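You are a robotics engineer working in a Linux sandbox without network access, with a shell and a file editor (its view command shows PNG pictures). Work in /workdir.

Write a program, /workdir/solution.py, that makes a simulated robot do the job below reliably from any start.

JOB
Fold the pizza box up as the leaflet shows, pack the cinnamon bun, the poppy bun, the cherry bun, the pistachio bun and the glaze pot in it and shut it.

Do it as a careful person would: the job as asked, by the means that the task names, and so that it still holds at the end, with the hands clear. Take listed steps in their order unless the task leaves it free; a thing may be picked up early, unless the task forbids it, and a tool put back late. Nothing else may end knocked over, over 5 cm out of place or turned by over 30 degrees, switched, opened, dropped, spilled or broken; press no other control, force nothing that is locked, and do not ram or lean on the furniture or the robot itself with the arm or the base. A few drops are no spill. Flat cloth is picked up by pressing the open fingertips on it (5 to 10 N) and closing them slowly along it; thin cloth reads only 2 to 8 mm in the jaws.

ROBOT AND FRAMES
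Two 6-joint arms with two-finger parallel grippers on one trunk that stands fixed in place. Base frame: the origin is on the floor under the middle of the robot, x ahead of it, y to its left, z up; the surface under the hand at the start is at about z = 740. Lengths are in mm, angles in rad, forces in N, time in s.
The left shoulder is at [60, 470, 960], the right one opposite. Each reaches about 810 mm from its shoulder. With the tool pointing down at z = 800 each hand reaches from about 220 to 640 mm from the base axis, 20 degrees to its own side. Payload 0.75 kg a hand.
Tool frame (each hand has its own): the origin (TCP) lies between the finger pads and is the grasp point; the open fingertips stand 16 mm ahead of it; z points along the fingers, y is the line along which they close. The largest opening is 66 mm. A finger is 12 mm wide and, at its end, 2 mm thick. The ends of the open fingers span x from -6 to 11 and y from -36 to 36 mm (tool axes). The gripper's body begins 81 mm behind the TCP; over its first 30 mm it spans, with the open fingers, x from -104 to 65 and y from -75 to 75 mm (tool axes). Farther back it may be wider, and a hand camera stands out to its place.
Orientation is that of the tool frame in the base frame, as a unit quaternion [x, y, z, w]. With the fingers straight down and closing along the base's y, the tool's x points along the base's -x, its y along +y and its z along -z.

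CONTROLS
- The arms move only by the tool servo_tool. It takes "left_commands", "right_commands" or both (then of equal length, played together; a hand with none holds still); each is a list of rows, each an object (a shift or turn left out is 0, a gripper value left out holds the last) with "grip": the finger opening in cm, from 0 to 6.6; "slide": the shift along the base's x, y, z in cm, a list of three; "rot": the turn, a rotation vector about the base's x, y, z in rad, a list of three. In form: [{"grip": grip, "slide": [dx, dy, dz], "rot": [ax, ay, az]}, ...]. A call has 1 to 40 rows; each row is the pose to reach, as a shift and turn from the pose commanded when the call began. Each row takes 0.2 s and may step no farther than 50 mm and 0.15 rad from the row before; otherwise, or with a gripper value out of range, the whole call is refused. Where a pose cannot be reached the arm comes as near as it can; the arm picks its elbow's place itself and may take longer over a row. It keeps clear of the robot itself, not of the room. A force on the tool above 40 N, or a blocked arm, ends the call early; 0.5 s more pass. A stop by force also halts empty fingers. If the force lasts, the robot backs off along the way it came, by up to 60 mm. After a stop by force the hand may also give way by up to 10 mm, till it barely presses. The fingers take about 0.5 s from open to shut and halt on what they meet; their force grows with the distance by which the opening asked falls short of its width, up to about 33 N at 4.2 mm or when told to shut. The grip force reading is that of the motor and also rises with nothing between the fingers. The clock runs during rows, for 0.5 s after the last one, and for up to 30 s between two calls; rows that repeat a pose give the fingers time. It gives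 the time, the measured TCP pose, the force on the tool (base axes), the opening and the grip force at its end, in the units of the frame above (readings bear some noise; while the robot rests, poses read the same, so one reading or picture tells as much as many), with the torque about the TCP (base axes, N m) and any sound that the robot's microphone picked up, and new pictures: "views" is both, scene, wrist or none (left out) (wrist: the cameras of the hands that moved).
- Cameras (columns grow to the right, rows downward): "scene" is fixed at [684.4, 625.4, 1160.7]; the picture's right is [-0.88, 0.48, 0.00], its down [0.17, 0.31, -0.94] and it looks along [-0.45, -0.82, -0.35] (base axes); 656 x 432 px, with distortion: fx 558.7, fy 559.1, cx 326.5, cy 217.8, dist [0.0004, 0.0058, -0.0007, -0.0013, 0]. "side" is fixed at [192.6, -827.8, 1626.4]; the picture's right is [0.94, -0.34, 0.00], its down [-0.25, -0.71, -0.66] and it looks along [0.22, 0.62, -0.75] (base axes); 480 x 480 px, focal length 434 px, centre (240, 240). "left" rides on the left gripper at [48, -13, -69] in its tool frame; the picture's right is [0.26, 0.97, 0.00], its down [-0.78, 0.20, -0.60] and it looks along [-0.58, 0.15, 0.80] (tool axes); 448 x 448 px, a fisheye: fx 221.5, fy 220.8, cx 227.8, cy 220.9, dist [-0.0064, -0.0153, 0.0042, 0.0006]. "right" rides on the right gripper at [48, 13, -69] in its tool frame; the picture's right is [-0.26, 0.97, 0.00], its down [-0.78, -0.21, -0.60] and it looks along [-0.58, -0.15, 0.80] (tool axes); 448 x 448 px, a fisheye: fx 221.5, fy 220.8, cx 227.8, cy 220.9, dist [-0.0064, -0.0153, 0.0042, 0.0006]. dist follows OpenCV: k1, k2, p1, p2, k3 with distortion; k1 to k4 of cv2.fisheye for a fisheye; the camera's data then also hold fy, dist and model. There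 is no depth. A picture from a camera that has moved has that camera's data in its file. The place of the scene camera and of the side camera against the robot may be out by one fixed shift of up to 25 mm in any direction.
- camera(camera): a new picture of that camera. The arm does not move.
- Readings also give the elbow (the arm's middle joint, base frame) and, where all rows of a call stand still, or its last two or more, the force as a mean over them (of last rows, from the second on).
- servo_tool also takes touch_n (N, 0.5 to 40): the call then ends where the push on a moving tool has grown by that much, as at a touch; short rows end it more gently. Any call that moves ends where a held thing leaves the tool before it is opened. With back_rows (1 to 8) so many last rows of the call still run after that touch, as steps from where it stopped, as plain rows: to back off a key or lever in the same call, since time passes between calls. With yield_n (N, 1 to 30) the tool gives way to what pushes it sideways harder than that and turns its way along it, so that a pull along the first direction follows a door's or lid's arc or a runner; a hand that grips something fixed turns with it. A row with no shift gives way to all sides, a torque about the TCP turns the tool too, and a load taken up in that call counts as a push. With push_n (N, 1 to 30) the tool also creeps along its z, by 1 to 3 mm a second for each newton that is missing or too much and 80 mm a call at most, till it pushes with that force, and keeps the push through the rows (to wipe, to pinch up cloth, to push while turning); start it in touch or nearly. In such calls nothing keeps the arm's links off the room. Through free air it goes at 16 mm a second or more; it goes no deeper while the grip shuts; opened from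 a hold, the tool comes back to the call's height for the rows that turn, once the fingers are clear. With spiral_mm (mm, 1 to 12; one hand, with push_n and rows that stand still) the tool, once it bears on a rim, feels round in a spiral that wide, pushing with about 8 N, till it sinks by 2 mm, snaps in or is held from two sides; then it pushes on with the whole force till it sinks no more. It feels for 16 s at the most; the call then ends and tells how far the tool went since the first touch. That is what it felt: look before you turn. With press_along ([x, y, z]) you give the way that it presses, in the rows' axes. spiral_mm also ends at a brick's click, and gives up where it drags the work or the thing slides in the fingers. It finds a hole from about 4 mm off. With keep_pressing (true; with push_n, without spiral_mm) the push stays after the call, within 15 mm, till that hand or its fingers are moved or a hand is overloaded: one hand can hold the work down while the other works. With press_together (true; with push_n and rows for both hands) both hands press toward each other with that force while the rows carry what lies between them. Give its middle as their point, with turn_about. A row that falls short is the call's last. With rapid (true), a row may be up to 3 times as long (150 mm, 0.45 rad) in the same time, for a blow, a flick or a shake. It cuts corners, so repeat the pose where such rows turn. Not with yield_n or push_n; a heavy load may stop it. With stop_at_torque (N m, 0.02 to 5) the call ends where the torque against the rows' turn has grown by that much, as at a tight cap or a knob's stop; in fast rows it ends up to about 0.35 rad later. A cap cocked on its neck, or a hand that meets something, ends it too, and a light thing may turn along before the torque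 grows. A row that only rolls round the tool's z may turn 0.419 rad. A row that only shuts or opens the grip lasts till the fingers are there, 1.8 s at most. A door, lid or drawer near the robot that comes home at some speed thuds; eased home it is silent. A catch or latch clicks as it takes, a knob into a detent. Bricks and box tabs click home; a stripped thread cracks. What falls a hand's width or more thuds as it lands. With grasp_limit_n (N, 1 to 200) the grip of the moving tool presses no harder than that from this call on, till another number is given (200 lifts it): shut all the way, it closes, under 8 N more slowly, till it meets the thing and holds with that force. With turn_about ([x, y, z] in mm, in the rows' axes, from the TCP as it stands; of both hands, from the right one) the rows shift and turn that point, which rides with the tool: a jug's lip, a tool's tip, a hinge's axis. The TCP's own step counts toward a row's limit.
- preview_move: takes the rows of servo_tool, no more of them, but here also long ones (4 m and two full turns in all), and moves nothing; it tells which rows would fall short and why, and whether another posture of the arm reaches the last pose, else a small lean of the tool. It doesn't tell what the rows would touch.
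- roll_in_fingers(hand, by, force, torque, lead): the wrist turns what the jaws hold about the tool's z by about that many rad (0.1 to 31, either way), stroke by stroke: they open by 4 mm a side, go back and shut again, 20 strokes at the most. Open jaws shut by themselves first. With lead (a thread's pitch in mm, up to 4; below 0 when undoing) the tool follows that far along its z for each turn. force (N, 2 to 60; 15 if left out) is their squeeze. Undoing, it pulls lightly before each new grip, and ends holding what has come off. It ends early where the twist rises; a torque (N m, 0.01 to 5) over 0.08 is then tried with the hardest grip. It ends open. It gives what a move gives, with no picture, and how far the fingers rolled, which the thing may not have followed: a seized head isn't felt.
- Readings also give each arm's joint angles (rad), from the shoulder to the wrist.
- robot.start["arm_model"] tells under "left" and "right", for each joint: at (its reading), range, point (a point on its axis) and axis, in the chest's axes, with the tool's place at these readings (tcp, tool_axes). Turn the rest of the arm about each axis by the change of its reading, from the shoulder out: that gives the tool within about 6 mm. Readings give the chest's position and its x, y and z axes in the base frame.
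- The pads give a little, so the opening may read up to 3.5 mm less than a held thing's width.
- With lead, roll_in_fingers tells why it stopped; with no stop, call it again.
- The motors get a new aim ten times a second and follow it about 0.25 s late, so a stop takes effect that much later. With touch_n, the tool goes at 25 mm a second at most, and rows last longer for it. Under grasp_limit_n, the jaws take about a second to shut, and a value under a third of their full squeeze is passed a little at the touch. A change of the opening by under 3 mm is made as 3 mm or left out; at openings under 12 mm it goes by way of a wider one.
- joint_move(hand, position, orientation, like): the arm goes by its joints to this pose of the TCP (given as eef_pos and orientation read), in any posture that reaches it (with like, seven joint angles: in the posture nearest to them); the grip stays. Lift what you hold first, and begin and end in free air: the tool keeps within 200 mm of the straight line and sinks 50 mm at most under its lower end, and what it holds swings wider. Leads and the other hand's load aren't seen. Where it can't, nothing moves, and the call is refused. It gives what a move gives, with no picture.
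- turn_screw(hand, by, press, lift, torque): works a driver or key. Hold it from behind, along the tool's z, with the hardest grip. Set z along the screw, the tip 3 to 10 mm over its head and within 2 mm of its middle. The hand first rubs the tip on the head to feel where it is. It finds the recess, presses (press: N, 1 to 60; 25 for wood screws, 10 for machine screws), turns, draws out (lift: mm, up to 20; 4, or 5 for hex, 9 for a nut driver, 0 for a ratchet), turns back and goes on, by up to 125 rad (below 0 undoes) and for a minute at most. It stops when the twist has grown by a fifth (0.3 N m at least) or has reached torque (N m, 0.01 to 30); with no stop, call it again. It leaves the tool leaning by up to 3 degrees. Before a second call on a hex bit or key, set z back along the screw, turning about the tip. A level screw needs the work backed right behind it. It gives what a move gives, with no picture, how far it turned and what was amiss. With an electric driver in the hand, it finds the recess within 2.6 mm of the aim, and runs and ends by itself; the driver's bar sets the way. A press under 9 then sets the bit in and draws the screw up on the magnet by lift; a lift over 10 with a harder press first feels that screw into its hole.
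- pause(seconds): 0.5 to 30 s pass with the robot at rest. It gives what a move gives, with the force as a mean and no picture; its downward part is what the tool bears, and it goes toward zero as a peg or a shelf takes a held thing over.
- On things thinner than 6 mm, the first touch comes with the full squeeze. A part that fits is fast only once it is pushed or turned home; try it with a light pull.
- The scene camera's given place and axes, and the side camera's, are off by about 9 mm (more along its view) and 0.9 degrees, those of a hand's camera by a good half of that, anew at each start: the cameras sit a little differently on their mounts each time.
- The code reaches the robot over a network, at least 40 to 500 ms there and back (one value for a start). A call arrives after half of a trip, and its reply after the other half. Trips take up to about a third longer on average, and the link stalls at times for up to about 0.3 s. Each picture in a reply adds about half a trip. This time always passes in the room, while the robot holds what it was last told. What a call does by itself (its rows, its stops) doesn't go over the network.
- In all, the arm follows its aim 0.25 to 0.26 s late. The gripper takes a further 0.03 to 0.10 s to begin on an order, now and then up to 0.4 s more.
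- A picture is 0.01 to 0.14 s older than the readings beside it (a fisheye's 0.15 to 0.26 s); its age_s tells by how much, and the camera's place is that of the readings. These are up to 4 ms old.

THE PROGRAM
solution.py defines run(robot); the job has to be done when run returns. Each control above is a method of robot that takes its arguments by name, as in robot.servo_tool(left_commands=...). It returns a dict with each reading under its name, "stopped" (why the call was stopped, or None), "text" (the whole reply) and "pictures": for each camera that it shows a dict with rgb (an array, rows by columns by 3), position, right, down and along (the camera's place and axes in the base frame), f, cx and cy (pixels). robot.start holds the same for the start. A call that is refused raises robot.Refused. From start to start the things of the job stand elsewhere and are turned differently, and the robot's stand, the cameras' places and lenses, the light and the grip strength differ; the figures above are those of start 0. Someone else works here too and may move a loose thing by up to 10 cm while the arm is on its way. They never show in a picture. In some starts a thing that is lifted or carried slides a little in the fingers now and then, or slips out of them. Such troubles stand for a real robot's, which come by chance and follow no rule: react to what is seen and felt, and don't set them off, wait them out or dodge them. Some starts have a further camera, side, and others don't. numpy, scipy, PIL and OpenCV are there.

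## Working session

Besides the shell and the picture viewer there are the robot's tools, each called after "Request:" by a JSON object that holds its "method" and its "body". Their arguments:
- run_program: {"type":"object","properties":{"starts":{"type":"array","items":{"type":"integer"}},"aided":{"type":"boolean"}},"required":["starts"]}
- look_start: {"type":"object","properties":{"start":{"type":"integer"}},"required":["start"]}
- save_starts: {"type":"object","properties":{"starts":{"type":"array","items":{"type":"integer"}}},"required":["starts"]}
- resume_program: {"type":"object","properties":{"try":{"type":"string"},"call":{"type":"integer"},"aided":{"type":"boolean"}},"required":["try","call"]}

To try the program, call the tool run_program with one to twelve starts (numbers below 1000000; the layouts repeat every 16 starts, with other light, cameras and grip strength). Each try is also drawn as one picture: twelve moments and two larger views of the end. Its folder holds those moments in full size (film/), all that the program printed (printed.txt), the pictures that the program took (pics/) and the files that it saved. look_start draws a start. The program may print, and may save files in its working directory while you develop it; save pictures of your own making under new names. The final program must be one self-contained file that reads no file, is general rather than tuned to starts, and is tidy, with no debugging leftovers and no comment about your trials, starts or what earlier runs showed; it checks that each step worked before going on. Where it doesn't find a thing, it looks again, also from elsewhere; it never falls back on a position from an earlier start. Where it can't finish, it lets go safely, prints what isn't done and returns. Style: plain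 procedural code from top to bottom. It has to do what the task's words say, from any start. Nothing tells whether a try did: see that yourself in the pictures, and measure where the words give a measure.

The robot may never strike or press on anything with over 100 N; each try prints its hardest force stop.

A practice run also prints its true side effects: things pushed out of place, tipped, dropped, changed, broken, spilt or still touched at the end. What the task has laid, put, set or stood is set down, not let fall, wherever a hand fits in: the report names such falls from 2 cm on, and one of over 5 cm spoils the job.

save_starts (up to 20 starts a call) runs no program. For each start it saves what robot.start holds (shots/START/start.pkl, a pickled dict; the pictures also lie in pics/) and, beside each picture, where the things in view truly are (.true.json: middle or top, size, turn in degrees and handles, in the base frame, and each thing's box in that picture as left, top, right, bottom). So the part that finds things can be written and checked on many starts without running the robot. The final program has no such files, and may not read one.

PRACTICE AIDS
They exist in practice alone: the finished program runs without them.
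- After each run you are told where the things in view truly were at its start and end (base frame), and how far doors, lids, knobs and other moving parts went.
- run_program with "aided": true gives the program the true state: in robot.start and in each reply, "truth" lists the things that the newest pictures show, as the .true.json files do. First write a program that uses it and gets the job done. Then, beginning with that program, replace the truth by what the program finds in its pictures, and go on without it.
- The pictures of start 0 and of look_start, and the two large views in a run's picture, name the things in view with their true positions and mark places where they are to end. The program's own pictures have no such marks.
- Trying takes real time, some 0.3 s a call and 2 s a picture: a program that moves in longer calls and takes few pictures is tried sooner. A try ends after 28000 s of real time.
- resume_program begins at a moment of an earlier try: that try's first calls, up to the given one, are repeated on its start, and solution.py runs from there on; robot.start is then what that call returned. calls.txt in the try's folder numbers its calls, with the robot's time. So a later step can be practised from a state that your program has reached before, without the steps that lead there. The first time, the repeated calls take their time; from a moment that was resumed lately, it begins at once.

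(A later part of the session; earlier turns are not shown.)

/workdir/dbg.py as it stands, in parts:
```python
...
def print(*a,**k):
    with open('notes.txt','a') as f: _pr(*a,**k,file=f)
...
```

Request:
{"method": "run_program", "body": {"starts": [180,179,190,177,178,181], "aided": true}}

```text
start 180: the program ran to its end; ended at 2000 s after 922 calls; force stops 0; side effects: none; picture: runs/097_start180/film.png
truly, at the start (base frame, mm): pizza box middle [489.0, -118.0, 741.0], turned -175.0 degrees; cinnamon bun middle [387.0, 153.0, 762.0]; pizza box inside top [489.0, -120.0, 743.0], turned -175.0 degrees; poppy bun middle [383.0, 243.0, 762.0]; cherry bun middle [477.0, 157.0, 762.0]; pistachio bun middle [472.0, 246.0, 762.0]; glaze pot middle [567.0, 161.0, 764.0], turned -87.0 degrees; pizza box right front ear middle [362.0, -5.0, 741.0], turned to -0.0 degrees (shut 90.0, open 0.0); pizza box right side middle [371.0, -127.0, 741.0], turned to 0.0 degrees (shut 90.0, open 0.0); pizza box front wall middle [479.0, 5.0, 741.0], turned to -0.0 degrees (shut 90.0, open 0.0); dark serving board middle [475.0, 202.0, 745.0], turned -87.0 degrees; pizza box wall top middle [477.0, 35.0, 741.0], turned to -0.0 degrees (shut 90.0, open 0.0); pizza box inner wall middle [475.0, 64.0, 741.0], turned to 0.0 degrees (shut 90.0, open 0.0); pizza box right back ear middle [381.0, -250.0, 741.0], turned to 0.0 degrees (shut 90.0, open 0.0); pizza box back wall middle [499.0, -241.0, 741.0], turned to -0.0 degrees (shut 90.0, open 0.0); pizza box left front ear middle [597.0, 13.0, 741.0], turned to -0.0 degrees (shut 90.0, open 0.0)
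truly, at the end (base frame, mm): pizza box middle [338.0, 0.0, 741.0], turned 180.0 degrees; cinnamon bun middle [296.0, -49.0, 755.0]; pizza box inside top [338.0, -1.0, 743.0], turned 180.0 degrees; poppy bun middle [378.0, -46.0, 755.0]; cherry bun middle [378.0, 41.0, 755.0]; pistachio bun middle [297.0, 42.0, 755.0]; glaze pot middle [340.0, -2.0, 757.0], turned 34.0 degrees; dark serving board middle [475.0, 202.0, 745.0], turned -87.0 degrees; pizza box wall top middle [338.0, 94.0, 795.0], turned to 79.8 degrees (shut 90.0, open 0.0); pizza box front wall middle [338.0, 97.0, 768.0], turned to 89.6 degrees (shut 90.0, open 0.0); pizza box inner wall middle [338.0, 90.0, 770.0], turned to 99.3 degrees (shut 90.0, open 0.0); pizza box left front ear middle [401.0, 94.0, 768.0], turned to 89.6 degrees (shut 90.0, open 0.0); pizza box right front ear middle [276.0, 94.0, 768.0], turned to 89.6 degrees (shut 90.0, open 0.0); pizza box lid flap middle [338.0, 87.0, 766.0], turned to 88.7 degrees (shut 90.0, open 0.0); pizza box back wall middle [337.0, -96.0, 768.0], turned to 90.4 degrees (shut 90.0, open 0.0); pizza box lid middle [338.0, -4.0, 791.0], turned to 91.6 degrees (shut 90.0, open 0.0)
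truly, parts that move: pizza box right front ear turns from 90 (shut) to 0 (open) degrees: -0 at the start, -8.9 to 143.9 on the way, 89.6 at the end; pizza box right side turns from 90 (shut) to 0 (open) degrees: 0 at the start, 0 to 140.4 on the way, 89.5 at the end; pizza box front wall turns from 90 (shut) to 0 (open) degrees: -0 at the start, -0.2 to 91.4 on the way, 89.6 at the end; pizza box wall top turns from 90 (shut) to 0 (open) degrees: -0 at the start, -0 to 95.7 on the way, 79.8 at the end; pizza box inner wall turns from 90 (shut) to 0 (open) degrees: 0 at the start, -1.5 to 108.6 on the way, 99.3 at the end; pizza box right back ear turns from 90 (shut) to 0 (open) degrees: 0 at the start, -9.2 to 146.3 on the way, 90 at the end; pizza box back wall turns from 90 (shut) to 0 (open) degrees: -0 at the start, -1 to 90.4 on the way, 90.4 at the end; pizza box left front ear turns from 90 (shut) to 0 (open) degrees: -0 at the start, -11.4 to 143 on the way, 89.6 at the end

start 179: the program ran to its end; ended at 3052 s after 1263 calls; force stops 0; side effects: none; picture: runs/097_start179/film.png
truly, at the start (base frame, mm): pizza box middle [392.0, -210.0, 741.0], turned -167.0 degrees; cinnamon bun middle [327.0, 106.0, 762.0]; pizza box inside top [392.0, -212.0, 743.0], turned -167.0 degrees; poppy bun middle [328.0, 196.0, 762.0]; cherry bun middle [418.0, 105.0, 762.0]; pistachio bun middle [418.0, 195.0, 762.0]; glaze pot middle [507.0, 105.0, 764.0], turned -90.0 degrees; dark serving board middle [418.0, 150.0, 745.0], turned -90.0 degrees; pizza box inner wall middle [350.0, -33.0, 741.0], turned to 0.0 degrees (shut 90.0, open 0.0); pizza box wall top middle [357.0, -61.0, 741.0], turned to -0.0 degrees (shut 90.0, open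 0.0); pizza box front wall middle [364.0, -90.0, 741.0], turned to -0.0 degrees (shut 90.0, open 0.0); pizza box right side middle [277.0, -237.0, 741.0], turned to 0.0 degrees (shut 90.0, open 0.0); pizza box right front ear middle [249.0, -118.0, 741.0], turned to -0.0 degrees (shut 90.0, open 0.0); pizza box left front ear middle [479.0, -64.0, 741.0], turned to -0.0 degrees (shut 90.0, open 0.0); pizza box right back ear middle [305.0, -357.0, 741.0], turned to 0.0 degrees (shut 90.0, open 0.0); pizza box left side middle [507.0, -183.0, 741.0], turned to 0.0 degrees (shut 90.0, open 0.0)
truly, at the end (base frame, mm): pizza box middle [309.0, -55.0, 741.0], turned 179.0 degrees; cinnamon bun middle [266.0, -94.0, 755.0]; pizza box inside top [309.0, -57.0, 743.0], turned 179.0 degrees; poppy bun middle [353.0, -104.0, 755.0]; cherry bun middle [350.0, -12.0, 755.0]; pistachio bun middle [271.0, -12.0, 755.0]; glaze pot middle [309.0, -56.0, 757.0], turned -135.0 degrees; dark serving board middle [418.0, 150.0, 745.0], turned -90.0 degrees; pizza box back wall middle [308.0, -151.0, 768.0], turned to 90.4 degrees (shut 90.0, open 0.0); pizza box left back ear middle [370.0, -149.0, 768.0], turned to 90.0 degrees (shut 90.0, open 0.0); dark trug handle middle [675.0, 440.0, 748.0], turned -90.0 degrees; pizza box wall top middle [311.0, 39.0, 795.0], turned to 81.0 degrees (shut 90.0, open 0.0); pizza box right back ear middle [246.0, -147.0, 768.0], turned to 90.0 degrees (shut 90.0, open 0.0); pizza box front wall middle [311.0, 42.0, 768.0], turned to 89.5 degrees (shut 90.0, open 0.0); pizza box left front ear middle [373.0, 38.0, 768.0], turned to 89.6 degrees (shut 90.0, open 0.0); pizza box inner wall middle [311.0, 35.0, 769.0], turned to 98.1 degrees (shut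 90.0, open 0.0)
truly, parts that move: pizza box inner wall turns from 90 (shut) to 0 (open) degrees: 0 at the start, -3.7 to 109.2 on the way, 98.1 at the end; pizza box wall top turns from 90 (shut) to 0 (open) degrees: -0 at the start, -0 to 96.5 on the way, 81 at the end; pizza box front wall turns from 90 (shut) to 0 (open) degrees: -0 at the start, -0.2 to 91.4 on the way, 89.5 at the end; pizza box right side turns from 90 (shut) to 0 (open) degrees: 0 at the start, 0 to 140.4 on the way, 89.5 at the end; pizza box right front ear turns from 90 (shut) to 0 (open) degrees: -0 at the start, -8.9 to 147.7 on the way, 89.6 at the end; pizza box left front ear turns from 90 (shut) to 0 (open) degrees: -0 at the start, -10.1 to 143.7 on the way, 89.6 at the end; pizza box right back ear turns from 90 (shut) to 0 (open) degrees: 0 at the start, -9.1 to 146.2 on the way, 90 at the end; pizza box left side turns from 90 (shut) to 0 (open) degrees: 0 at the start, 0 to 141 on the way, 89.5 at the end

start 190: the program ran to its end; ended at 2927 s after 1160 calls; force stops 2, the hardest at 40 N; side effects: none; picture: runs/097_start190/film.png
truly, at the start (base frame, mm): pizza box middle [329.0, -258.0, 741.0], turned -177.0 degrees; cinnamon bun middle [327.0, 14.0, 762.0]; pizza box inside top [329.0, -260.0, 743.0], turned -177.0 degrees; poppy bun middle [319.0, 103.0, 762.0]; cherry bun middle [417.0, 21.0, 762.0]; pistachio bun middle [409.0, 110.0, 762.0]; glaze pot middle [506.0, 28.0, 764.0], turned -85.0 degrees; pizza box front wall middle [323.0, -135.0, 741.0], turned to -0.0 degrees (shut 90.0, open 0.0); dark serving board middle [413.0, 66.0, 745.0], turned -85.0 degrees; pizza box wall top middle [322.0, -105.0, 741.0], turned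 to -0.0 degrees (shut 90.0, open 0.0); pizza box inner wall middle [320.0, -76.0, 741.0], turned to 0.0 degrees (shut 90.0, open 0.0); pizza box right front ear middle [205.0, -142.0, 741.0], turned to -0.0 degrees (shut 90.0, open 0.0); pizza box left front ear middle [441.0, -130.0, 741.0], turned to -0.0 degrees (shut 90.0, open 0.0); pizza box right side middle [211.0, -264.0, 741.0], turned to -0.0 degrees (shut 90.0, open 0.0); pizza box left side middle [447.0, -253.0, 741.0], turned to 0.0 degrees (shut 90.0, open 0.0); pizza box back wall middle [335.0, -382.0, 741.0], turned to -0.0 degrees (shut 90.0, open 0.0)
truly, at the end (base frame, mm): pizza box middle [305.0, -162.0, 741.0], turned -177.0 degrees; cinnamon bun middle [266.0, -206.0, 755.0]; pizza box inside top [305.0, -164.0, 743.0], turned -177.0 degrees; poppy bun middle [345.0, -201.0, 755.0]; cherry bun middle [342.0, -123.0, 755.0]; pistachio bun middle [265.0, -122.0, 755.0]; glaze pot middle [306.0, -162.0, 757.0], turned -162.0 degrees; pizza box back wall middle [310.0, -259.0, 768.0], turned to 90.4 degrees (shut 90.0, open 0.0); pizza box left back ear middle [372.0, -252.0, 768.0], turned to 90.0 degrees (shut 90.0, open 0.0); pizza box right back ear middle [247.0, -258.0, 768.0], turned to 90.0 degrees (shut 90.0, open 0.0); pizza box lid middle [305.0, -167.0, 791.0], turned to 91.6 degrees (shut 90.0, open 0.0); pizza box left lid wing middle [393.0, -160.0, 770.0], turned to 88.0 degrees (shut 90.0, open 0.0); box leaflet middle [688.0, -580.0, 873.0], turned -107.0 degrees; pizza box left side middle [397.0, -158.0, 768.0], turned to 89.5 degrees (shut 90.0, open 0.0); pizza box right lid wing middle [217.0, -168.0, 770.0], turned to 88.0 degrees (shut 90.0, open 0.0); pizza box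 right side middle [213.0, -167.0, 768.0], turned to 89.5 degrees (shut 90.0, open 0.0)
truly, parts that move: pizza box front wall turns from 90 (shut) to 0 (open) degrees: -0 at the start, -0.1 to 91.7 on the way, 89.6 at the end; pizza box wall top turns from 90 (shut) to 0 (open) degrees: -0 at the start, -0 to 96.4 on the way, 80.2 at the end; pizza box inner wall turns from 90 (shut) to 0 (open) degrees: 0 at the start, -3.5 to 109.2 on the way, 98.9 at the end; pizza box right front ear turns from 90 (shut) to 0 (open) degrees: -0 at the start, -9.1 to 144.9 on the way, 89.6 at the end; pizza box left front ear turns from 90 (shut) to 0 (open) degrees: -0 at the start, -11.9 to 142.8 on the way, 89.6 at the end; pizza box right side turns from 90 (shut) to 0 (open) degrees: -0 at the start, -0 to 140.5 on the way, 89.5 at the end; pizza box left side turns from 90 (shut) to 0 (open) degrees: 0 at the start, 0 to 141.8 on the way, 89.5 at the end; pizza box back wall turns from 90 (shut) to 0 (open) degrees: -0 at the start, -0.7 to 90.4 on the way, 90.4 at the end

start 177: the program ran to its end; ended at 2882 s after 1279 calls; force stops 3, the hardest at 41 N; side effects: none; picture: runs/097_start177/film.png
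truly, at the start (base frame, mm): pizza box middle [346.0, -193.0, 741.0], turned 179.0 degrees; cinnamon bun middle [338.0, 108.0, 762.0]; pizza box inside top [346.0, -194.0, 743.0], turned 179.0 degrees; poppy bun middle [342.0, 198.0, 762.0]; cherry bun middle [428.0, 104.0, 762.0]; pistachio bun middle [432.0, 194.0, 762.0]; glaze pot middle [518.0, 100.0, 764.0], turned -92.0 degrees; dark serving board middle [430.0, 149.0, 745.0], turned -92.0 degrees; pizza box front wall middle [349.0, -69.0, 741.0], turned to -0.0 degrees (shut 90.0, open 0.0); pizza box wall top middle [349.0, -40.0, 741.0], turned to -0.0 degrees (shut 90.0, open 0.0); pizza box inner wall middle [350.0, -10.0, 741.0], turned to 0.0 degrees (shut 90.0, open 0.0); pizza box right front ear middle [231.0, -68.0, 741.0], turned to -0.0 degrees (shut 90.0, open 0.0); pizza box left front ear middle [467.0, -73.0, 741.0], turned to -0.0 degrees (shut 90.0, open 0.0); pizza box right side middle [228.0, -190.0, 741.0], turned to 0.0 degrees (shut 90.0, open 0.0); pizza box left side middle [464.0, -195.0, 741.0], turned to 0.0 degrees (shut 90.0, open 0.0); pizza box back wall middle [344.0, -316.0, 741.0], turned to -0.0 degrees (shut 90.0, open 0.0)
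truly, at the end (base frame, mm): pizza box middle [298.0, -43.0, 741.0], turned -179.0 degrees; cinnamon bun middle [259.0, -78.0, 755.0]; pizza box inside top [298.0, -45.0, 743.0], turned -179.0 degrees; poppy bun middle [342.0, -86.0, 755.0]; cherry bun middle [337.0, 12.0, 755.0]; pistachio bun middle [255.0, 7.0, 755.0]; glaze pot middle [298.0, -45.0, 757.0], turned -138.0 degrees; dark serving board middle [430.0, 149.0, 745.0], turned -92.0 degrees; pizza box wall top middle [296.0, 50.0, 795.0], turned to 80.5 degrees (shut 90.0, open 0.0); pizza box back wall middle [300.0, -139.0, 768.0], turned to 90.4 degrees (shut 90.0, open 0.0); pizza box front wall middle [296.0, 54.0, 768.0], turned to 89.5 degrees (shut 90.0, open 0.0); pizza box left front ear middle [358.0, 52.0, 768.0], turned to 89.6 degrees (shut 90.0, open 0.0); pizza box left back ear middle [362.0, -135.0, 768.0], turned to 90.0 degrees (shut 90.0, open 0.0); pizza box inner wall middle [296.0, 47.0, 770.0], turned to 98.6 degrees (shut 90.0, open 0.0); pizza box lid flap middle [296.0, 43.0, 766.0], turned to 88.7 degrees (shut 90.0, open 0.0); pizza box right back ear middle [237.0, -137.0, 768.0], turned to 90.0 degrees (shut 90.0, open 0.0)
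truly, parts that move: pizza box front wall turns from 90 (shut) to 0 (open) degrees: -0 at the start, -0.2 to 94.3 on the way, 89.5 at the end; pizza box wall top turns from 90 (shut) to 0 (open) degrees: -0 at the start, -0.1 to 97.2 on the way, 80.5 at the end; pizza box inner wall turns from 90 (shut) to 0 (open) degrees: 0 at the start, 0 to 109.2 on the way, 98.6 at the end; pizza box right front ear turns from 90 (shut) to 0 (open) degrees: -0 at the start, -10.9 to 141.8 on the way, 89.6 at the end; pizza box left front ear turns from 90 (shut) to 0 (open) degrees: -0 at the start, -11 to 144.1 on the way, 89.6 at the end; pizza box right side turns from 90 (shut) to 0 (open) degrees: 0 at the start, 0 to 141.3 on the way, 89.5 at the end; pizza box left side turns from 90 (shut) to 0 (open) degrees: 0 at the start, 0 to 141.4 on the way, 89.5 at the end; pizza box back wall turns from 90 (shut) to 0 (open) degrees: -0 at the start, -0.5 to 90.4 on the way, 90.4 at the end

start 178: the program ran to its end; ended at 2389 s after 1068 calls; force stops 0; side effects: none; picture: runs/097_start178/film.png
truly, at the start (base frame, mm): pizza box middle [433.0, -201.0, 741.0], turned 170.0 degrees; cinnamon bun middle [394.0, 164.0, 762.0]; pizza box inside top [433.0, -203.0, 743.0], turned 170.0 degrees; poppy bun middle [398.0, 254.0, 762.0]; cherry bun middle [484.0, 160.0, 762.0]; pistachio bun middle [488.0, 249.0, 762.0]; glaze pot middle [574.0, 156.0, 764.0], turned -93.0 degrees; dark serving board middle [486.0, 205.0, 745.0], turned -93.0 degrees; pizza box inner wall middle [465.0, -21.0, 741.0], turned to -0.0 degrees (shut 90.0, open 0.0); pizza box right front ear middle [338.0, -60.0, 741.0], turned to -0.0 degrees (shut 90.0, open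 0.0); pizza box right side middle [317.0, -181.0, 741.0], turned to 0.0 degrees (shut 90.0, open 0.0); pizza box wall top middle [460.0, -50.0, 741.0], turned to -0.0 degrees (shut 90.0, open 0.0); pizza box front wall middle [454.0, -80.0, 741.0], turned to -0.0 degrees (shut 90.0, open 0.0); pizza box right back ear middle [296.0, -302.0, 741.0], turned to 0.0 degrees (shut 90.0, open 0.0); pizza box back wall middle [412.0, -323.0, 741.0], turned to -0.0 degrees (shut 90.0, open 0.0); pizza box left front ear middle [571.0, -101.0, 741.0], turned to -0.0 degrees (shut 90.0, open 0.0)
truly, at the end (base frame, mm): pizza box middle [336.0, -2.0, 741.0], turned -180.0 degrees; cinnamon bun middle [296.0, -48.0, 755.0]; pizza box inside top [336.0, -4.0, 743.0], turned -180.0 degrees; poppy bun middle [379.0, -51.0, 755.0]; cherry bun middle [379.0, 39.0, 755.0]; pistachio bun middle [294.0, 39.0, 755.0]; glaze pot middle [338.0, 0.0, 757.0], turned -153.0 degrees; dark serving board middle [486.0, 205.0, 745.0], turned -93.0 degrees; pizza box wall top middle [336.0, 91.0, 795.0], turned to 80.4 degrees (shut 90.0, open 0.0); pizza box front wall middle [336.0, 94.0, 768.0], turned to 89.5 degrees (shut 90.0, open 0.0); pizza box inner wall middle [336.0, 87.0, 770.0], turned to 98.7 degrees (shut 90.0, open 0.0); pizza box left front ear middle [398.0, 91.0, 768.0], turned to 89.6 degrees (shut 90.0, open 0.0); pizza box right front ear middle [273.0, 91.0, 768.0], turned to 89.6 degrees (shut 90.0, open 0.0); pizza box lid flap middle [336.0, 84.0, 766.0], turned to 88.7 degrees (shut 90.0, open 0.0); pizza box back wall middle [337.0, -99.0, 768.0], turned to 90.4 degrees (shut 90.0, open 0.0); pizza box left back ear middle [399.0, -95.0, 768.0], turned to 90.0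 degrees (shut 90.0, open 0.0)
truly, parts that move: pizza box inner wall turns from 90 (shut) to 0 (open) degrees: -0 at the start, -3.9 to 109.2 on the way, 98.7 at the end; pizza box right front ear turns from 90 (shut) to 0 (open) degrees: -0 at the start, -10.3 to 144.9 on the way, 89.6 at the end; pizza box right side turns from 90 (shut) to 0 (open) degrees: 0 at the start, 0 to 141 on the way, 89.5 at the end; pizza box wall top turns from 90 (shut) to 0 (open) degrees: -0 at the start, -0.2 to 96.4 on the way, 80.4 at the end; pizza box front wall turns from 90 (shut) to 0 (open) degrees: -0 at the start, -0.8 to 91.4 on the way, 89.5 at the end; pizza box right back ear turns from 90 (shut) to 0 (open) degrees: 0 at the start, -10.5 to 146.3 on the way, 90 at the end; pizza box back wall turns from 90 (shut) to 0 (open) degrees: -0 at the start, -0.4 to 90.4 on the way, 90.4 at the end; pizza box left front ear turns from 90 (shut) to 0 (open) degrees: -0 at the start, -11.1 to 142.9 on the way, 89.6 at the end

start 181: the program ran to its end; ended at 2405 s after 992 calls; force stops 0; side effects: none; picture: runs/097_start181/film.png
truly, at the start (base frame, mm): pizza box middle [448.0, -108.0, 741.0], turned -166.0 degrees; cinnamon bun middle [429.0, 176.0, 762.0]; pizza box inside top [448.0, -110.0, 743.0], turned -166.0 degrees; poppy bun middle [411.0, 264.0, 762.0]; cherry bun middle [517.0, 193.0, 762.0]; pistachio bun middle [499.0, 281.0, 762.0]; glaze pot middle [605.0, 212.0, 764.0], turned -78.0 degrees; pizza box right side middle [333.0, -137.0, 741.0], turned to -0.0 degrees (shut 90.0, open 0.0); pizza box right front ear middle [304.0, -18.0, 741.0], turned to -0.0 degrees (shut 90.0, open 0.0); pizza box front wall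 middle [418.0, 11.0, 741.0], turned to -0.0 degrees (shut 90.0, open 0.0); pizza box wall top middle [411.0, 40.0, 741.0], turned to -0.0 degrees (shut 90.0, open 0.0); pizza box inner wall middle [404.0, 69.0, 741.0], turned to -0.0 degrees (shut 90.0, open 0.0); pizza box right back ear middle [362.0, -256.0, 741.0], turned to 0.0 degrees (shut 90.0, open 0.0); pizza box back wall middle [477.0, -228.0, 741.0], turned to -0.0 degrees (shut 90.0, open 0.0); pizza box left side middle [562.0, -80.0, 741.0], turned to 0.0 degrees (shut 90.0, open 0.0); dark serving board middle [508.0, 238.0, 745.0], turned -78.0 degrees
truly, at the end (base frame, mm): pizza box middle [384.0, 26.0, 741.0], turned -179.0 degrees; cinnamon bun middle [345.0, -19.0, 755.0]; pizza box inside top [384.0, 25.0, 743.0], turned -179.0 degrees; poppy bun middle [424.0, -14.0, 755.0]; cherry bun middle [423.0, 70.0, 755.0]; pistachio bun middle [346.0, 66.0, 755.0]; glaze pot middle [382.0, 34.0, 757.0], turned -138.0 degrees; dark serving board middle [509.0, 242.0, 745.0], turned -80.0 degrees; pizza box wall top middle [382.0, 120.0, 795.0], turned to 80.9 degrees (shut 90.0, open 0.0); pizza box front wall middle [382.0, 123.0, 768.0], turned to 89.5 degrees (shut 90.0, open 0.0); pizza box right front ear middle [319.0, 118.0, 768.0], turned to 89.6 degrees (shut 90.0, open 0.0); pizza box inner wall middle [382.0, 116.0, 769.0], turned to 98.2 degrees (shut 90.0, open 0.0); pizza box lid flap middle [382.0, 113.0, 766.0], turned to 88.7 degrees (shut 90.0, open 0.0); pizza box left front ear middle [444.0, 121.0, 768.0], turned to 89.6 degrees (shut 90.0, open 0.0); pizza box lid middle [384.0, 22.0, 791.0], turned to 91.6 degrees (shut 90.0, open 0.0); pizza box right side middle [292.0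, 24.0, 768.0], turned to 89.5 degrees (shut 90.0, open 0.0)
truly, parts that move: pizza box right side turns from 90 (shut) to 0 (open) degrees: -0 at the start, -0 to 141.4 on the way, 89.5 at the end; pizza box right front ear turns from 90 (shut) to 0 (open) degrees: -0 at the start, -11.1 to 146.1 on the way, 89.6 at the end; pizza box front wall turns from 90 (shut) to 0 (open) degrees: -0 at the start, -0.1 to 91.2 on the way, 89.5 at the end; pizza box wall top turns from 90 (shut) to 0 (open) degrees: -0 at the start, -0.1 to 97.3 on the way, 80.9 at the end; pizza box inner wall turns from 90 (shut) to 0 (open) degrees: -0 at the start, -3.5 to 108.5 on the way, 98.2 at the end; pizza box right back ear turns from 90 (shut) to 0 (open) degrees: 0 at the start, -11.3 to 147.6 on the way, 90 at the end; pizza box back wall turns from 90 (shut) to 0 (open) degrees: -0 at the start, -0.4 to 90.4 on the way, 90.4 at the end; pizza box left side turns from 90 (shut) to 0 (open) degrees: 0 at the start, 0 to 141.4 on the way, 89.5 at the end
```

```bash
cd /workdir; mkdir -p keep/097 && cp core.py see.py look.py fold.py pack.py main.py keep/097/; for s in 179 190 177; do echo "== $s"; ./nt.sh runs/097_start$s | cut -c1-2300; done
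```

```text
== 179
CAL gauge [-6.8  3.7] 0.3 
CP raise_sides call 57 t=139 box 385,-206 y193 |rs 0(0) g0.7 c-1 t-6/-7=16 |rs 16(16) c-3 t2/-2=75 |rs 43(41) r1.9=87 o=140 |rs 85(83) |ls -1(0) [room 36,0.04>44 to 396,-204 y180] | g-0.0 g1.2 c-2 t-6/-7=2 |ls 1(2) g0.2 c-1 t-8/-7=16 |ls 16(16) c-0 t-3/-2=63 |ls 35(34) r1.9=90 o=141 |ls 84(83) 
CP turn_ears_in call 205 t=515 box 354,-213 y183 |rfe 8(-1) [room 62,-0.11>68 to 372,-216 y180] | 17 16 16 9 15 15 e148/82 |rfe 90(87) rs 81(81) |lfe -2(-1) 20 19 18 17 16 13 e144/84 |lfe 86(85) ls 83(82) |lbe -2(-1) 18 12 16 17 22 23 e143/84 |lbe 84(85) ls 83(82) |rbe 2(-1) 12 10 17 20 15 18 e146/82 |rbe 85(86) rs 82(82) 
CP roll_front call 317 t=763 box 372,-218 y183 |wt 1(-0) [room 50,0.02>68 to 336,-246 y180] | g0.0 g0.4 c-2 t-5/-4=1/-0 |wt 0(0) g0.3 c-1 t-6/-5=1/-1 |wt 1(1) g-0.3 g0.1 g1.1 c-1 t-4/-5=2/-0 |wt 1(1) g-0.2 g0.8 c-1 t-5/-5=6/-1 |wt 4(4) g-1.1 g0.3 c-1 t-6/-5=8/-1 |wt 7(7) c-1 t-4/-2=39/14 |wt 17(17) c-1 t0/-2=62/12 |wt 33(33) c-3 t-1/0=86/7 |wt 46(48) r1.9=82/8 o=96/9 |wt 56(57) 
CP roll call 493 t=1208 box 324,-331 y182 [room -122,-1.00>45 to 318,-144 y180] | CAL | w1.9-0/57/0 66/38/-4 35/54/1 F-2:46/54/0 F5:70/54/0 F4:90/54/0 F-6:87/52/0 F5:88/58/2 F4:91/58/4 F9:91/61/11 F11:91/59/31 F13:91/52/57 F2:89/96/52 ~ F-7:89/96/64 w19.5 g26:89/90/73 w17.4 g31:89/82/84 w16.1 g26:89/78/90 w14.6 g22:89/76/95 w8.4 g24:90/71/109 S w8.4 z19.3 F18 90/73/107 [] w16.4 g0:90/76/103 w13.3 g0:90/76/103 w10.5 g0:90/76/103 w8.4 g21:90/77/103 S w8.7 z25.7 F20 90/78/102 [] w16.4 g0:90/79/100 w13.3 g0:90/79/100 w10.5 g0:90/79/100 w8.7 g22:90/80/100 S w8.7 z25.4 F25 90/80/100 ['click, click'] |fw 92(90) 
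CP raise_lid_flaps call 613 t=1479 box 320,-149 y180 |f 2(0) g0.2 c-0 t-11/-10=18 |f 18(18) c-1 t-3/-2=96 |f 55(54) r1.9=90 o=142 |f 85(84) |rw 2(0) [room -60,-0.64>50 to 408,-408 y180] | u2 g0.7 c-3 t-7/-9=0 |rw 2(0) u-1 g0.0 g0.6 c-1 t-11/-10=0 |rw 2(0) u-1 g-0.3 g1.1 c-1 t-10/-10=0 |rw 2(0) u0 g0.1 g1.2 c-3 t-9/-9=0 |rw 2(0) u1 g-0.3 g0.5 c-4 t-10/-9=1 |rw 3(1) u1 g-0.7 g0.4 c-3 t-11/-9=13 |rw 13(13) [room -12,0.12>44 to 414,-408 y180] | c-3 t3/-3=75 |rw 43(42) f100/2 r1.9=89 o=146 |rw 86(86) |lw 2(1) [room 20,0.01>54 to 414,-120 y162] | g-0.3 g-0.1 g1.7 c-3 t-9/-9=0 |lw 2(0) g0.0 g1.2 c-3 t-10/-9=0 |lw 2(0) g0.4 c0 t-11/-10=0 |lw 2(0) g0.2 c-0 t-11/-10=0 |lw 2(0) g0.1 g0.9 c-1 t-11/-10=1 |lw 2(1) g-0.2 g1.0 c-2 t-10/-10=10 |lw 12(10) c-0 t-4/-3=10 |lw 12(10) c1 t7/-3=70 |lw 38(38) r1.9=89 o=145 |lw 86(86) |f 85(83) [room 38,-0.36>4 to 300,-54 y180] | f90/2 [room 3,0.12] 
CP pack call 1047 t=2613 box 299,-52 y179  [cin l 0.107 l0.42] . w42.8 g0.7 .  [pop l 0.106 l-0.42] . w42.8 g0.3 .  [che l 0.113 l0.15] . w43.1 g0.3 .  [pis l 0.116 l0.15] . w43.1 g0.1 .  [gla l 0.095 l-0.15] . w39.4 g6.8 . | <0.74>cin:1,-1,0 <0.73>pop:-1,-0,-0 <0.74>che:1,-1,0 <0.79>pis:1,-0,0 <0.97>gla:-0,-1,0 
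CP close_box call 1206 t=2908 box 299,-55 y180 | f89/2 lift:0/10/83/86/84 |bw 20(0) l 1(-1) e-0.2,-4.1,0.0 118:0/26/83/86/86 L2 L2 L1:0/44/83/86/85 L1 L2 L2:0/62/85/87/87 L1 L3 L2:0/80/105/88/88 out:0/81/96/88/88 press:0/92/89/88/88 off:0/92/89/88/88 sight [ 15.  10.   8.  10. -20.] |l 86(92) 
CP end call 1262 t=3048 box 301,-54 y179 
== 190
CAL gauge [-0.7  0.3] -0.1 
CP raise_sides call 56 t=156 box 328,-258 y183 |rs 1(0) [room -30,-0.63>14 to 408,-282 y183] | u8 SHORT ['stopped in row 2 (right hand):  40 N '] |rs 0(0) [room 12,0.08>23 to 408,-294 y180] | [room 22,0.12] SHORT ['stopped in row 7 (right hand):  40 N '] |rs 0(0) [room 23,0.12] u7 u-0 g0.3 c-4 t-1/-6=41 |rs 21(20) c-1 t2/-2=82 |rs 47(46) r1.8=89 o=140 |rs 85(83) |ls -1(0) g-0.0 g1.2 c-0 t-7/-7=16 |ls 16(16) c-0 t-1/-2=73 |ls 39(39) r1.8=90 o=142 |ls 84(84) 
CP turn_ears_in call 234 t=623 box 407,-296 y181 |rfe -0(-1) 19 17 15 17 15 15 e145/83 |rfe 87(86) rs 82(82) |lfe -1(-1) 19 16 16 16 15 20 e143/85 |lfe 86(84) ls 83(83) |lbe -2(-1) 16 14 17 15 21 24 e143/86 |lbe 83(85) ls 83(83) |rbe 0(-1) 15 11 17 19 18 18 e146/83 |rbe 84(87) rs 83(82) 
CP roll_front call 335 t=870 box 408,-299 y180 |wt 0(-0) g-0.2 g0.9 c-0 t0/-5=27/14 |wt 8(9) c-0 t-3/-2=50/12 ~ |wt 23(24) c-0 ~ t-2/-1=67/8 |wt 35(37) c-5 t-1/1=90/10 |wt 52(52) r1.8=83/7 o=96/8 |wt 56(57) 
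CP roll call 435 t=1156 box 410,-340 y180 [room -160,-1.00>-14 to 306,-192 y168] | [room -10,-0.15>-14 to 306,-192 y168] | [room -13,-0.16>-13 to 306,-192 y168] | CAL | w1.83/56/-0 68/35/-4 37/53/1 F-4:51/53/1 F4:68/53/1 F6:90/52/1 F-6:92/52/1 F6:90/57/1 F6:92/58/3 F9:92/58/14 F11:91/57/34 F12:91/50/58 F-0:89/96/52 ~ F-3:90/93/66 w19.2 g19:90/88/74 w18.5 g32:90/85/78 w17.7 g30:90/82/82 w17.2 g28:90/81/84 w16.6 g27:90/79/87 w16.4 g25:90/78/88 S w16.1 z24.0 F17 89/79/89 [] ~ w14.8 g8:89/76/93 w14.6 g12:89/76/94 w12.2 g16:89/72/101 w9.4 g18:90/70/108 S w9.6 z25.5 F20 90/70/109 [] w13.3 g10:89/73/98 w12.5 g10:89/72/101 w11.7 g14:90/71/103 w9.1 g22:90/69/109 S w8.6 z26.9 F27 90/80/101 ['click, click'] SHORT ['left hand out of reach, approached as far as the arm can: row 3 (row 3: the arm is stretched; short by 7.0 mm and 0.035 rad)'] NOREACH |fw 90(90) f88/2 
CP raise_lid_flaps call 593 t=1532 box 306,-198 y169 |f 3(0) [room -39,0.12>42 to 324,-204 y180] | u-1 g-0.7 g0.5 c-6 t-8/-7=0 |f 2(1) g-0.2 g0.9 c-1 t-11/-10=18 |f 17(18) c1 t2/-2=90 |f 50(51) r1.8=90 o=143 |f 86(85) |rw 2(0) [room -76,-0.63>41 to 510,-192 y162] | u10 u4 g-0.6 g0.3 c-2 t-9/-10=0 |rw 2(0) u7 u0 g0.0 g1.3 c-1 t-11/-10=19 |rw 21(19) c1 t5/-1=89 |rw 51(50) r1.8=89 o=145 |rw 88(86) |lw 1(1) [room -6,0.07>40 to 462,-210 y168] | g-0.4 g0.9 c-0 t-9/-10=4 |lw 5(4) g-0.8 g0.9 c-1 t-8/-10=18 |lw 18(18) c-0 t3/-2=86 |lw 49(49) r1.8=90 o=144 |lw 86(85) |f 85(84) [room 32,-1.00>6 to 300,-168 y180] | f86/7 [room 7,0.12] 
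CP pack call 893 t=2352 box 300,-168 y180  [cin r 0.115 l0.15] . w42.9 g0.3 .  [pop r 0.108 l-0.30] (0.57 1.8,2.6)pop:2,4,-0 w43.2 g0.2 .  [che r 0.105 l-0.30] . w43.2 g0.7 .  [pis l 0.060 l-0.42] . w43.2 g0.4 .  [gla l 0.069 l-0.30] . w40.6 g8.9 .  [gla r 0.089 l0.00] . w39.0 g7.6 . | f101/2 <0.71>cin:-1,-1,0 <0.66>pop:0,-1,0 <0.67>che:0,1,0 <0.73>pis:-1,-0,0 <0.96>gla:0,-0,0 
CP close_box call 1102 t=2764 box 300,-170 y180 | f97/2 lift:0/8/84/86/84 |bw 21(0) l 1(-1) e0.0,-4.4,0.3 118:0/26/84/86/84 L3 L3 L3:0/45/84/86/85 L2 L3 L6:0/62/88/87/87 L3 L4 L4:0/81/105/88/88 out:0/82/95/88/88 press:0/92/89/88/88 off:0/92/89/88/88 sight [ 13.   4.   6.   4. -16.] |l 86(92) 
CP end call 1159 t=2924 box 305,-164 y183 
== 177
CAL gauge [4.9 1.9] 0.4 
CP raise_sides call 54 t=116 box 351,-190 y179 |rs 0(0) [room -12,-0.40>46 to 420,-204 y179] SHORT ['stopped in row 11 (right hand):  40 N '] | [room 26,-0.07>41 to 420,-198 y178] | u-1 g-0.2 g0.4 c-3 t-7/-6=2 |rs 2(2) u5 u0 g0.5 c-3 t-2/-6=44 |rs 22(21) c-2 t3/-1=84 |rs 48(47) r1.8=89 o=141 |rs 85(83) |ls -0(0) g0.1 g0.9 c-2 t-6/-7=2 |ls 1(2) g-0.1 g0.8 c-1 t-6/-7=12 |ls 12(12) c-0 t-3/-3=55 |ls 30(28) r2.2=88 o=141 |ls 83(83) 
CP turn_ears_in call 234 t=543 box 399,-201 y178 |rfe -1(-1) 15 16 16 15 18 15 e142/84 |rfe 84(84) rs 83(82) |lfe -1(-1) 23 18 18 19 17 18 e144/84 |lfe 87(85) ls 83(82) |lbe -1(-1) 16 16 17 20 23 27 e145/84 |lbe 84(85) ls 84(83) |rbe 0(-1) 13 16 16 18 23 22 e145/84 |rbe 84(86) rs 83(82) 
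CP roll_front call 338 t=756 box 394,-207 y177 |wt 1(-0) [room 27,-1.00>74 to 354,-252 y180] | g0.3 c-1 t-1/-5=26/15 |wt 11(11) c-2 t-1/-2=50/17 |wt 29(29) c-2 t0/0=76/15 |wt 46(47) r1.8=75/15 o=90/15 |wt 56(57) 
CP roll call 428 t=975 box 353,-272 y180 [room -76,-1.00>42 to 330,-138 y180] | CAL | w2.2-0/55/4 68/32/0 37/51/5 F-1:49/51/5 F5:70/51/5 F6:90/50/5 F-9:92/49/5 F5:91/54/5 F6:92/55/8 F8:92/58/15 F16:92/57/28 F18:92/57/34 F31:92/59/34 F22:91/68/24 SHORT ['stopped in row 2 (left hand):  41 N '] |fw 41(51) wt 87(53) iw 86(16) [room 18,-0.21>44 to 348,-132 y180] | CAL | F3:57/53/16 F4:76/52/16 F7:92/49/16 F-8:92/49/16 F4:93/50/15 F5:94/49/15 F8:94/53/19 F17:94/55/24 SHORT ['stopped in row 5 (left hand):  40 N '] |fw 44(52) wt 107(53) iw 81(16) f100/3 [room 17,-0.07>44 to 342,-132 y180] | f89/2 CAL | F4:52/53/16 F5:64/53/16 F5:82/53/16 F-6:80/52/16 F4:78/55/16 F5:83/57/16 F5:86/59/23 F6:89/67/28 F9:91/64/43 F6:88/97/42 ~ F-4:89/97/59 w19.4 g20:89/96/64 w18.0 g30:89/91/71 w18.0 g30:89/90/72 w17.6 g28:89/90/73 w17.6 g28:89/89/74 w17.3 g28:89/88/75 S w17.6 z21.5 F16 89/88/76 [] w16.9 g5:89/87/78 w15.8 g15:89/84/81 w14.4 g31:89/81/87 w14.0 g31:89/79/88 w13.7 g31:89/78/91 w13.3 g31:89/77/92 S w13.7 z24.9 F21 89/76/93 [] w13.7 g22:89/76/94 w13.7 g10:89/76/95 w13.0 g16:89/74/97 w10.1 g17:90/70/107 w9.0 g18:90/69/109 S w8.6 z19.2 F21 90/80/100 ['click, click'] |fw 91(90) 
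CP raise_lid_flaps call 746 t=1700 box 344,-144 y181 |f 2(0) g-0.0 g0.5 c-1 t-10/-10=0 |f 2(0) g0.5 c-4 t-11/-9=16 |f 16(16) c-1 t2/-2=86 |f 49(48) r1.8=89 o=142 |f 85(84) |rw 2(0) [room -31,-0.38>48 to 438,-96 y180] | u3 u2 g-0.6 g0.5 c-3 t-10/-9=0 |rw 2(0) u2 g0.2 c-3 t-7/-9=17 |rw 18(17) c-3 t4/-2=81 |rw 45(45) r1.8=89 o=146 |rw 87(86) |lw 3(0) [room 22,0.02>43 to 408,-102 y168] | g0.2 c-1 t-9/-10=1 |lw 3(1) g0.2 c-1 t-11/-10=10 |lw 12(10) c-0 t-3/-4=10 |lw 12(10) c1 ~ t-3/-3=30 |lw 30(30) r2.2=88 o=146 |lw 87(86) |f 85(84) f97/2 [room 29,0.12>8 to 300,-54 y180] | f92/2 e-0.5,4.4,0.3 [room 2,0.12] 
CP pack call 1045 t=2453 box 300,-49 y181 {0.75 }pis:4,-3,0 {0.79 }pop:4,-2,0  [cin l 0.110 l-0.30] (0.88 3.3,-3.6)cin:5,-4,-0 w42.8 g0.3 .  [pop l 0.111 l-0.30] (0.66 0.7,0.8)pop:5,-1,0 w42.8 g0.5 .  [che l 0.113 l0.15] (0.86 1.3,-0.8)che:4,0,-0 w43.2 g0.1 .  [pis l 0.116 l0.15] (0.84 -0.0,2.7)pis:4,-0,0 w43.2 g0.4 .  [gla l 0.096 l-0.42] . w42.1 g7.3 . | f100/2 <0.64>cin:-0,-1,-0 <0.64>pop:-0,-1,-0 <0.68>che:0,-1,0 <0.77>pis:1,-1,0 <0.95>gla:-0,-1,0 
CP close_box call 1223 t=2745 box 300,-52 y181 | f91/2 lift:0/12/84/86/84 |bw 19(0) l 0(-2) 118:0/26/84/86/85 L3 L2 L2:0/41/84/86/85 L1 L1 L3:0/61/87/87/87 L2 L1 L3:0/80/104/88/88 out:0/82/96/88/88 press:0/92/89/88/88 off:0/92/89/88/88 sight [  8.   6.  10.   6. -20.] |l 86(92) 
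CP end call 1278 t=2878 box 302,-43 y181 
```

```bash
cd /workdir && python3 - <<'EOF'
import glob,re
for f in sorted(glob.glob('runs/0[789]*/notes.txt')):
    if f<'runs/075': continue
    t=open(f).read()
    for m in re.finditer(r'((?:(?:~ )?F-?\d+:\d+/\d+/-?\d+ )+)(.{0,12})',t):
        s=re.findall(r'F(-?\d+):(\d+)/(\d+)/(-?\d+)',m.group(1))
        ok=len(s)==11 and int(s[-1][3])+int(s[-1][2])>145
        print(f[5:17],'ok ' if ok else 'JAM','iw0',s[0][3],'wt0',s[0][2],'fw',' '.join(x[1] for x in s[2:]),'| F',' '.join(x[0] for x in s[5:]),'| tot',' '.join(str(int(x[2])+int(x[3])) for x in s[6:]))
EOF
```

```text
075_start101 ok  iw0 1 wt0 55 fw 88 87 88 91 91 91 88 89 89 | F 5 7 12 5 8 0 | tot 76 92 130 147 161
075_start96/ ok  iw0 0 wt0 54 fw 90 90 88 91 91 91 91 90 89 | F 5 7 12 15 5 -8 | tot 73 90 105 147 161
075_start97/ JAM iw0 1 wt0 54 fw 91 92 92 92 92 92 92 92 91 | F 5 8 17 21 28 24 | tot 73 80 86 89 87
075_start97/ ok  iw0 10 wt0 56 fw 89 90 86 90 91 91 89 88 89 | F 5 5 10 5 6 -3 | tot 77 92 130 147 160
077_start102 ok  iw0 0 wt0 57 fw 90 90 87 91 91 91 91 89 89 | F -1 6 11 17 6 6 | tot 72 90 95 149 160
077_start104 ok  iw0 0 wt0 54 fw 90 89 89 91 91 91 88 89 89 | F 6 8 10 5 5 -0 | tot 74 92 129 146 160
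077_start106 ok  iw0 1 wt0 52 fw 91 90 90 92 91 91 91 90 90 | F 7 8 12 13 2 1 | tot 76 93 109 141 151
077_start110 JAM iw0 1 wt0 53 fw 92 92 91 92 92 92 92 92 91 | F 8 9 13 17 18 23 | tot 73 85 92 90 89
077_start110 JAM iw0 16 wt0 56 fw 92 93 98 93 96 97 | F 5 8 19 | tot 68 72
077_start110 JAM iw0 16 wt0 56 fw 90 90 88 91 91 91 91 91 91 | F 6 6 12 16 15 13 | tot 81 92 101 111 133
078_start100 JAM iw0 10 wt0 43 fw 88 88 87 91 91 91 91 | F 5 8 12 11 | tot 78 91 118
078_start100 JAM iw0 89 wt0 62 fw  | F  | tot 
078_start100 JAM iw0 64 wt0 45 fw 88 91 96 85 90 95 94 94 94 | F 2 4 12 21 36 27 | tot 90 90 89 90 90
078_start100 ok  iw0 60 wt0 46 fw 88 90 83 88 87 89 89 88 89 | F 5 4 6 8 6 5 | tot 101 116 129 141 153
078_start100 ok  iw0 65 wt0 44 fw 88 91 85 88 88 88 91 90 89 | F 4 2 4 6 10 -2 | tot 106 121 128 143 157
078_start100 ok  iw0 65 wt0 44 fw 87 90 86 87 87 87 88 89 89 | F 4 3 3 3 6 -2 | tot 106 120 137 152 163
078_start103 ok  iw0 4 wt0 49 fw 89 88 90 91 91 91 89 90 90 | F 4 9 11 6 6 -0 | tot 76 92 131 150 159
078_start112 JAM iw0 -1 wt0 53 fw 92 92 92 93 93 92 | F 8 11 18 | tot 74 82
078_start112 ok  iw0 3 wt0 56 fw 89 87 87 90 91 91 91 89 89 | F 6 8 10 13 7 1 | tot 71 90 107 145 159
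078_start117 ok  iw0 0 wt0 54 fw 89 90 90 92 91 91 91 88 89 | F 6 8 13 20 6 2 | tot 74 91 97 149 159
078_start98/ ok  iw0 0 wt0 51 fw 89 88 89 91 91 91 91 89 89 | F 5 8 10 13 1 -0 | tot 72 90 105 154 160
078_start99/ ok  iw0 1 wt0 54 fw 90 88 88 92 91 91 91 89 89 | F 5 8 11 13 5 -1 | tot 72 91 109 147 160
079_start105 ok  iw0 0 wt0 52 fw 88 88 89 91 91 91 88 90 90 | F 6 8 11 4 7 -7 | tot 74 91 129 145 157
079_start108 ok  iw0 1 wt0 54 fw 85 88 89 91 91 91 87 89 89 | F 6 9 11 4 2 1 | tot 73 91 132 155 159
079_start109 ok  iw0 1 wt0 53 fw 88 90 90 91 91 91 88 88 90 | F 5 8 13 3 7 0 | tot 77 95 133 146 158
079_start111 ok  iw0 1 wt0 54 fw 89 88 89 91 91 91 91 89 89 | F 5 7 11 5 6 0 | tot 73 91 112 149 159
079_start112 JAM iw0 -1 wt0 56 fw 91 92 94 93 94 93 | F 5 6 16 | tot 70 78
079_start112 JAM iw0 2 wt0 60 fw 90 92 99 95 97 97 | F 5 9 20 | tot 65 68
079_start112 ok  iw0 2 wt0 60 fw 88 88 88 89 91 91 91 89 89 | F 5 7 10 16 6 -2 | tot 72 90 101 144 159
079_start123 ok  iw0 0 wt0 56 fw 88 89 89 91 91 91 87 89 89 | F 5 7 12 3 6 -0 | tot 74 92 132 149 160
080_start114 ok  iw0 4 wt0 53 fw 89 88 88 91 91 91 91 88 90 | F 5 8 10 12 5 0 | tot 73 91 107 146 157
080_start116 ok  iw0 0 wt0 54 fw 90 89 90 92 91 91 91 89 89 | F 6 8 11 13 4 -0 | tot 74 91 113 151 159
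080_start123 ok  iw0 0 wt0 58 fw 87 88 88 90 91 91 87 88 90 | F 5 8 12 2 3 -6 | tot 73 91 131 149 159
080_start123 ok  iw0 52 wt0 56 fw 88 91 83 88 87 89 90 91 89 | F 4 3 5 7 14 -6 | tot 99 113 127 142 162
080_start130 ok  iw0 1 wt0 57 fw 87 87 87 90 91 91 91 89 89 | F 5 6 10 12 3 -7 | tot 72 91 108 151 160
080_start132 ok  iw0 0 wt0 50 fw 90 92 92 92 91 91 91 89 89 | F 5 10 12 12 5 1 | tot 77 93 111 149 160
080_start139 ok  iw0 -1 wt0 59 fw 86 87 87 90 91 91 88 89 89 | F 5 7 12 3 9 1 | tot 73 91 132 143 159
085_start116 ok  iw0 1 wt0 52 fw 90 87 88 92 91 91 91 88 89 | F 5 9 12 13 5 -2 | tot 71 92 110 150 161
085_start123 ok  iw0 1 wt0 58 fw 87 88 88 89 91 91 91 89 89 | F 5 6 12 16 6 -0 | tot 75 91 102 149 159
085_start128 ok  iw0 1 wt0 54 fw 89 92 91 90 92 92 91 88 89 | F 5 8 12 18 5 2 | tot 73 87 93 141 159
085_start129 ok  iw0 1 wt0 54 fw 90 89 87 91 91 91 90 89 89 | F 5 7 10 5 5 -6 | tot 75 90 115 151 160
085_start155 ok  iw0 1 wt0 57 fw 90 88 89 91 91 91 91 89 89 | F 5 5 11 13 5 -5 | tot 73 91 109 147 159
088_start160 ok  iw0 3 wt0 52 fw 89 91 87 90 91 91 91 90 90 | F 5 8 11 11 2 1 | tot 73 90 108 150 159
088_start169 ok  iw0 2 wt0 53 fw 88 87 88 90 91 91 89 88 89 | F 6 8 11 3 6 -1 | tot 71 90 121 146 159
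088_start171 ok  iw0 0 wt0 54 fw 89 91 90 91 91 91 89 89 89 | F 6 9 11 2 3 -3 | tot 76 92 129 148 157
097_start177 JAM iw0 5 wt0 51 fw 90 92 91 92 92 92 92 92 91 | F 6 8 16 18 31 22 | tot 73 85 91 93 92
097_start177 JAM iw0 16 wt0 53 fw 92 92 93 94 94 94 | F 5 8 17 | tot 72 79
097_start177 ok  iw0 16 wt0 53 fw 82 80 78 83 86 89 91 88 89 | F 5 5 6 9 6 -4 | tot 82 95 107 139 156
097_start178 ok  iw0 -0 wt0 54 fw 89 89 88 91 91 91 91 89 89 | F 6 8 10 13 4 -8 | tot 73 91 109 149 162
097_start179 ok  iw0 0 wt0 54 fw 90 87 88 91 91 91 91 89 89 | F 4 9 11 13 2 -7 | tot 72 90 109 148 160
097_start180 ok  iw0 4 wt0 52 fw 86 86 88 90 91 91 91 88 89 | F 6 6 11 7 3 0 | tot 72 90 111 151 160
097_start181 ok  iw0 0 wt0 53 fw 90 89 91 91 91 91 90 90 90 | F 6 8 13 8 8 2 | tot 78 93 118 145 157
097_start190 ok  iw0 1 wt0 53 fw 90 92 90 92 92 91 91 89 90 | F 6 9 11 12 -0 -3 | tot 72 91 108 148 159
```

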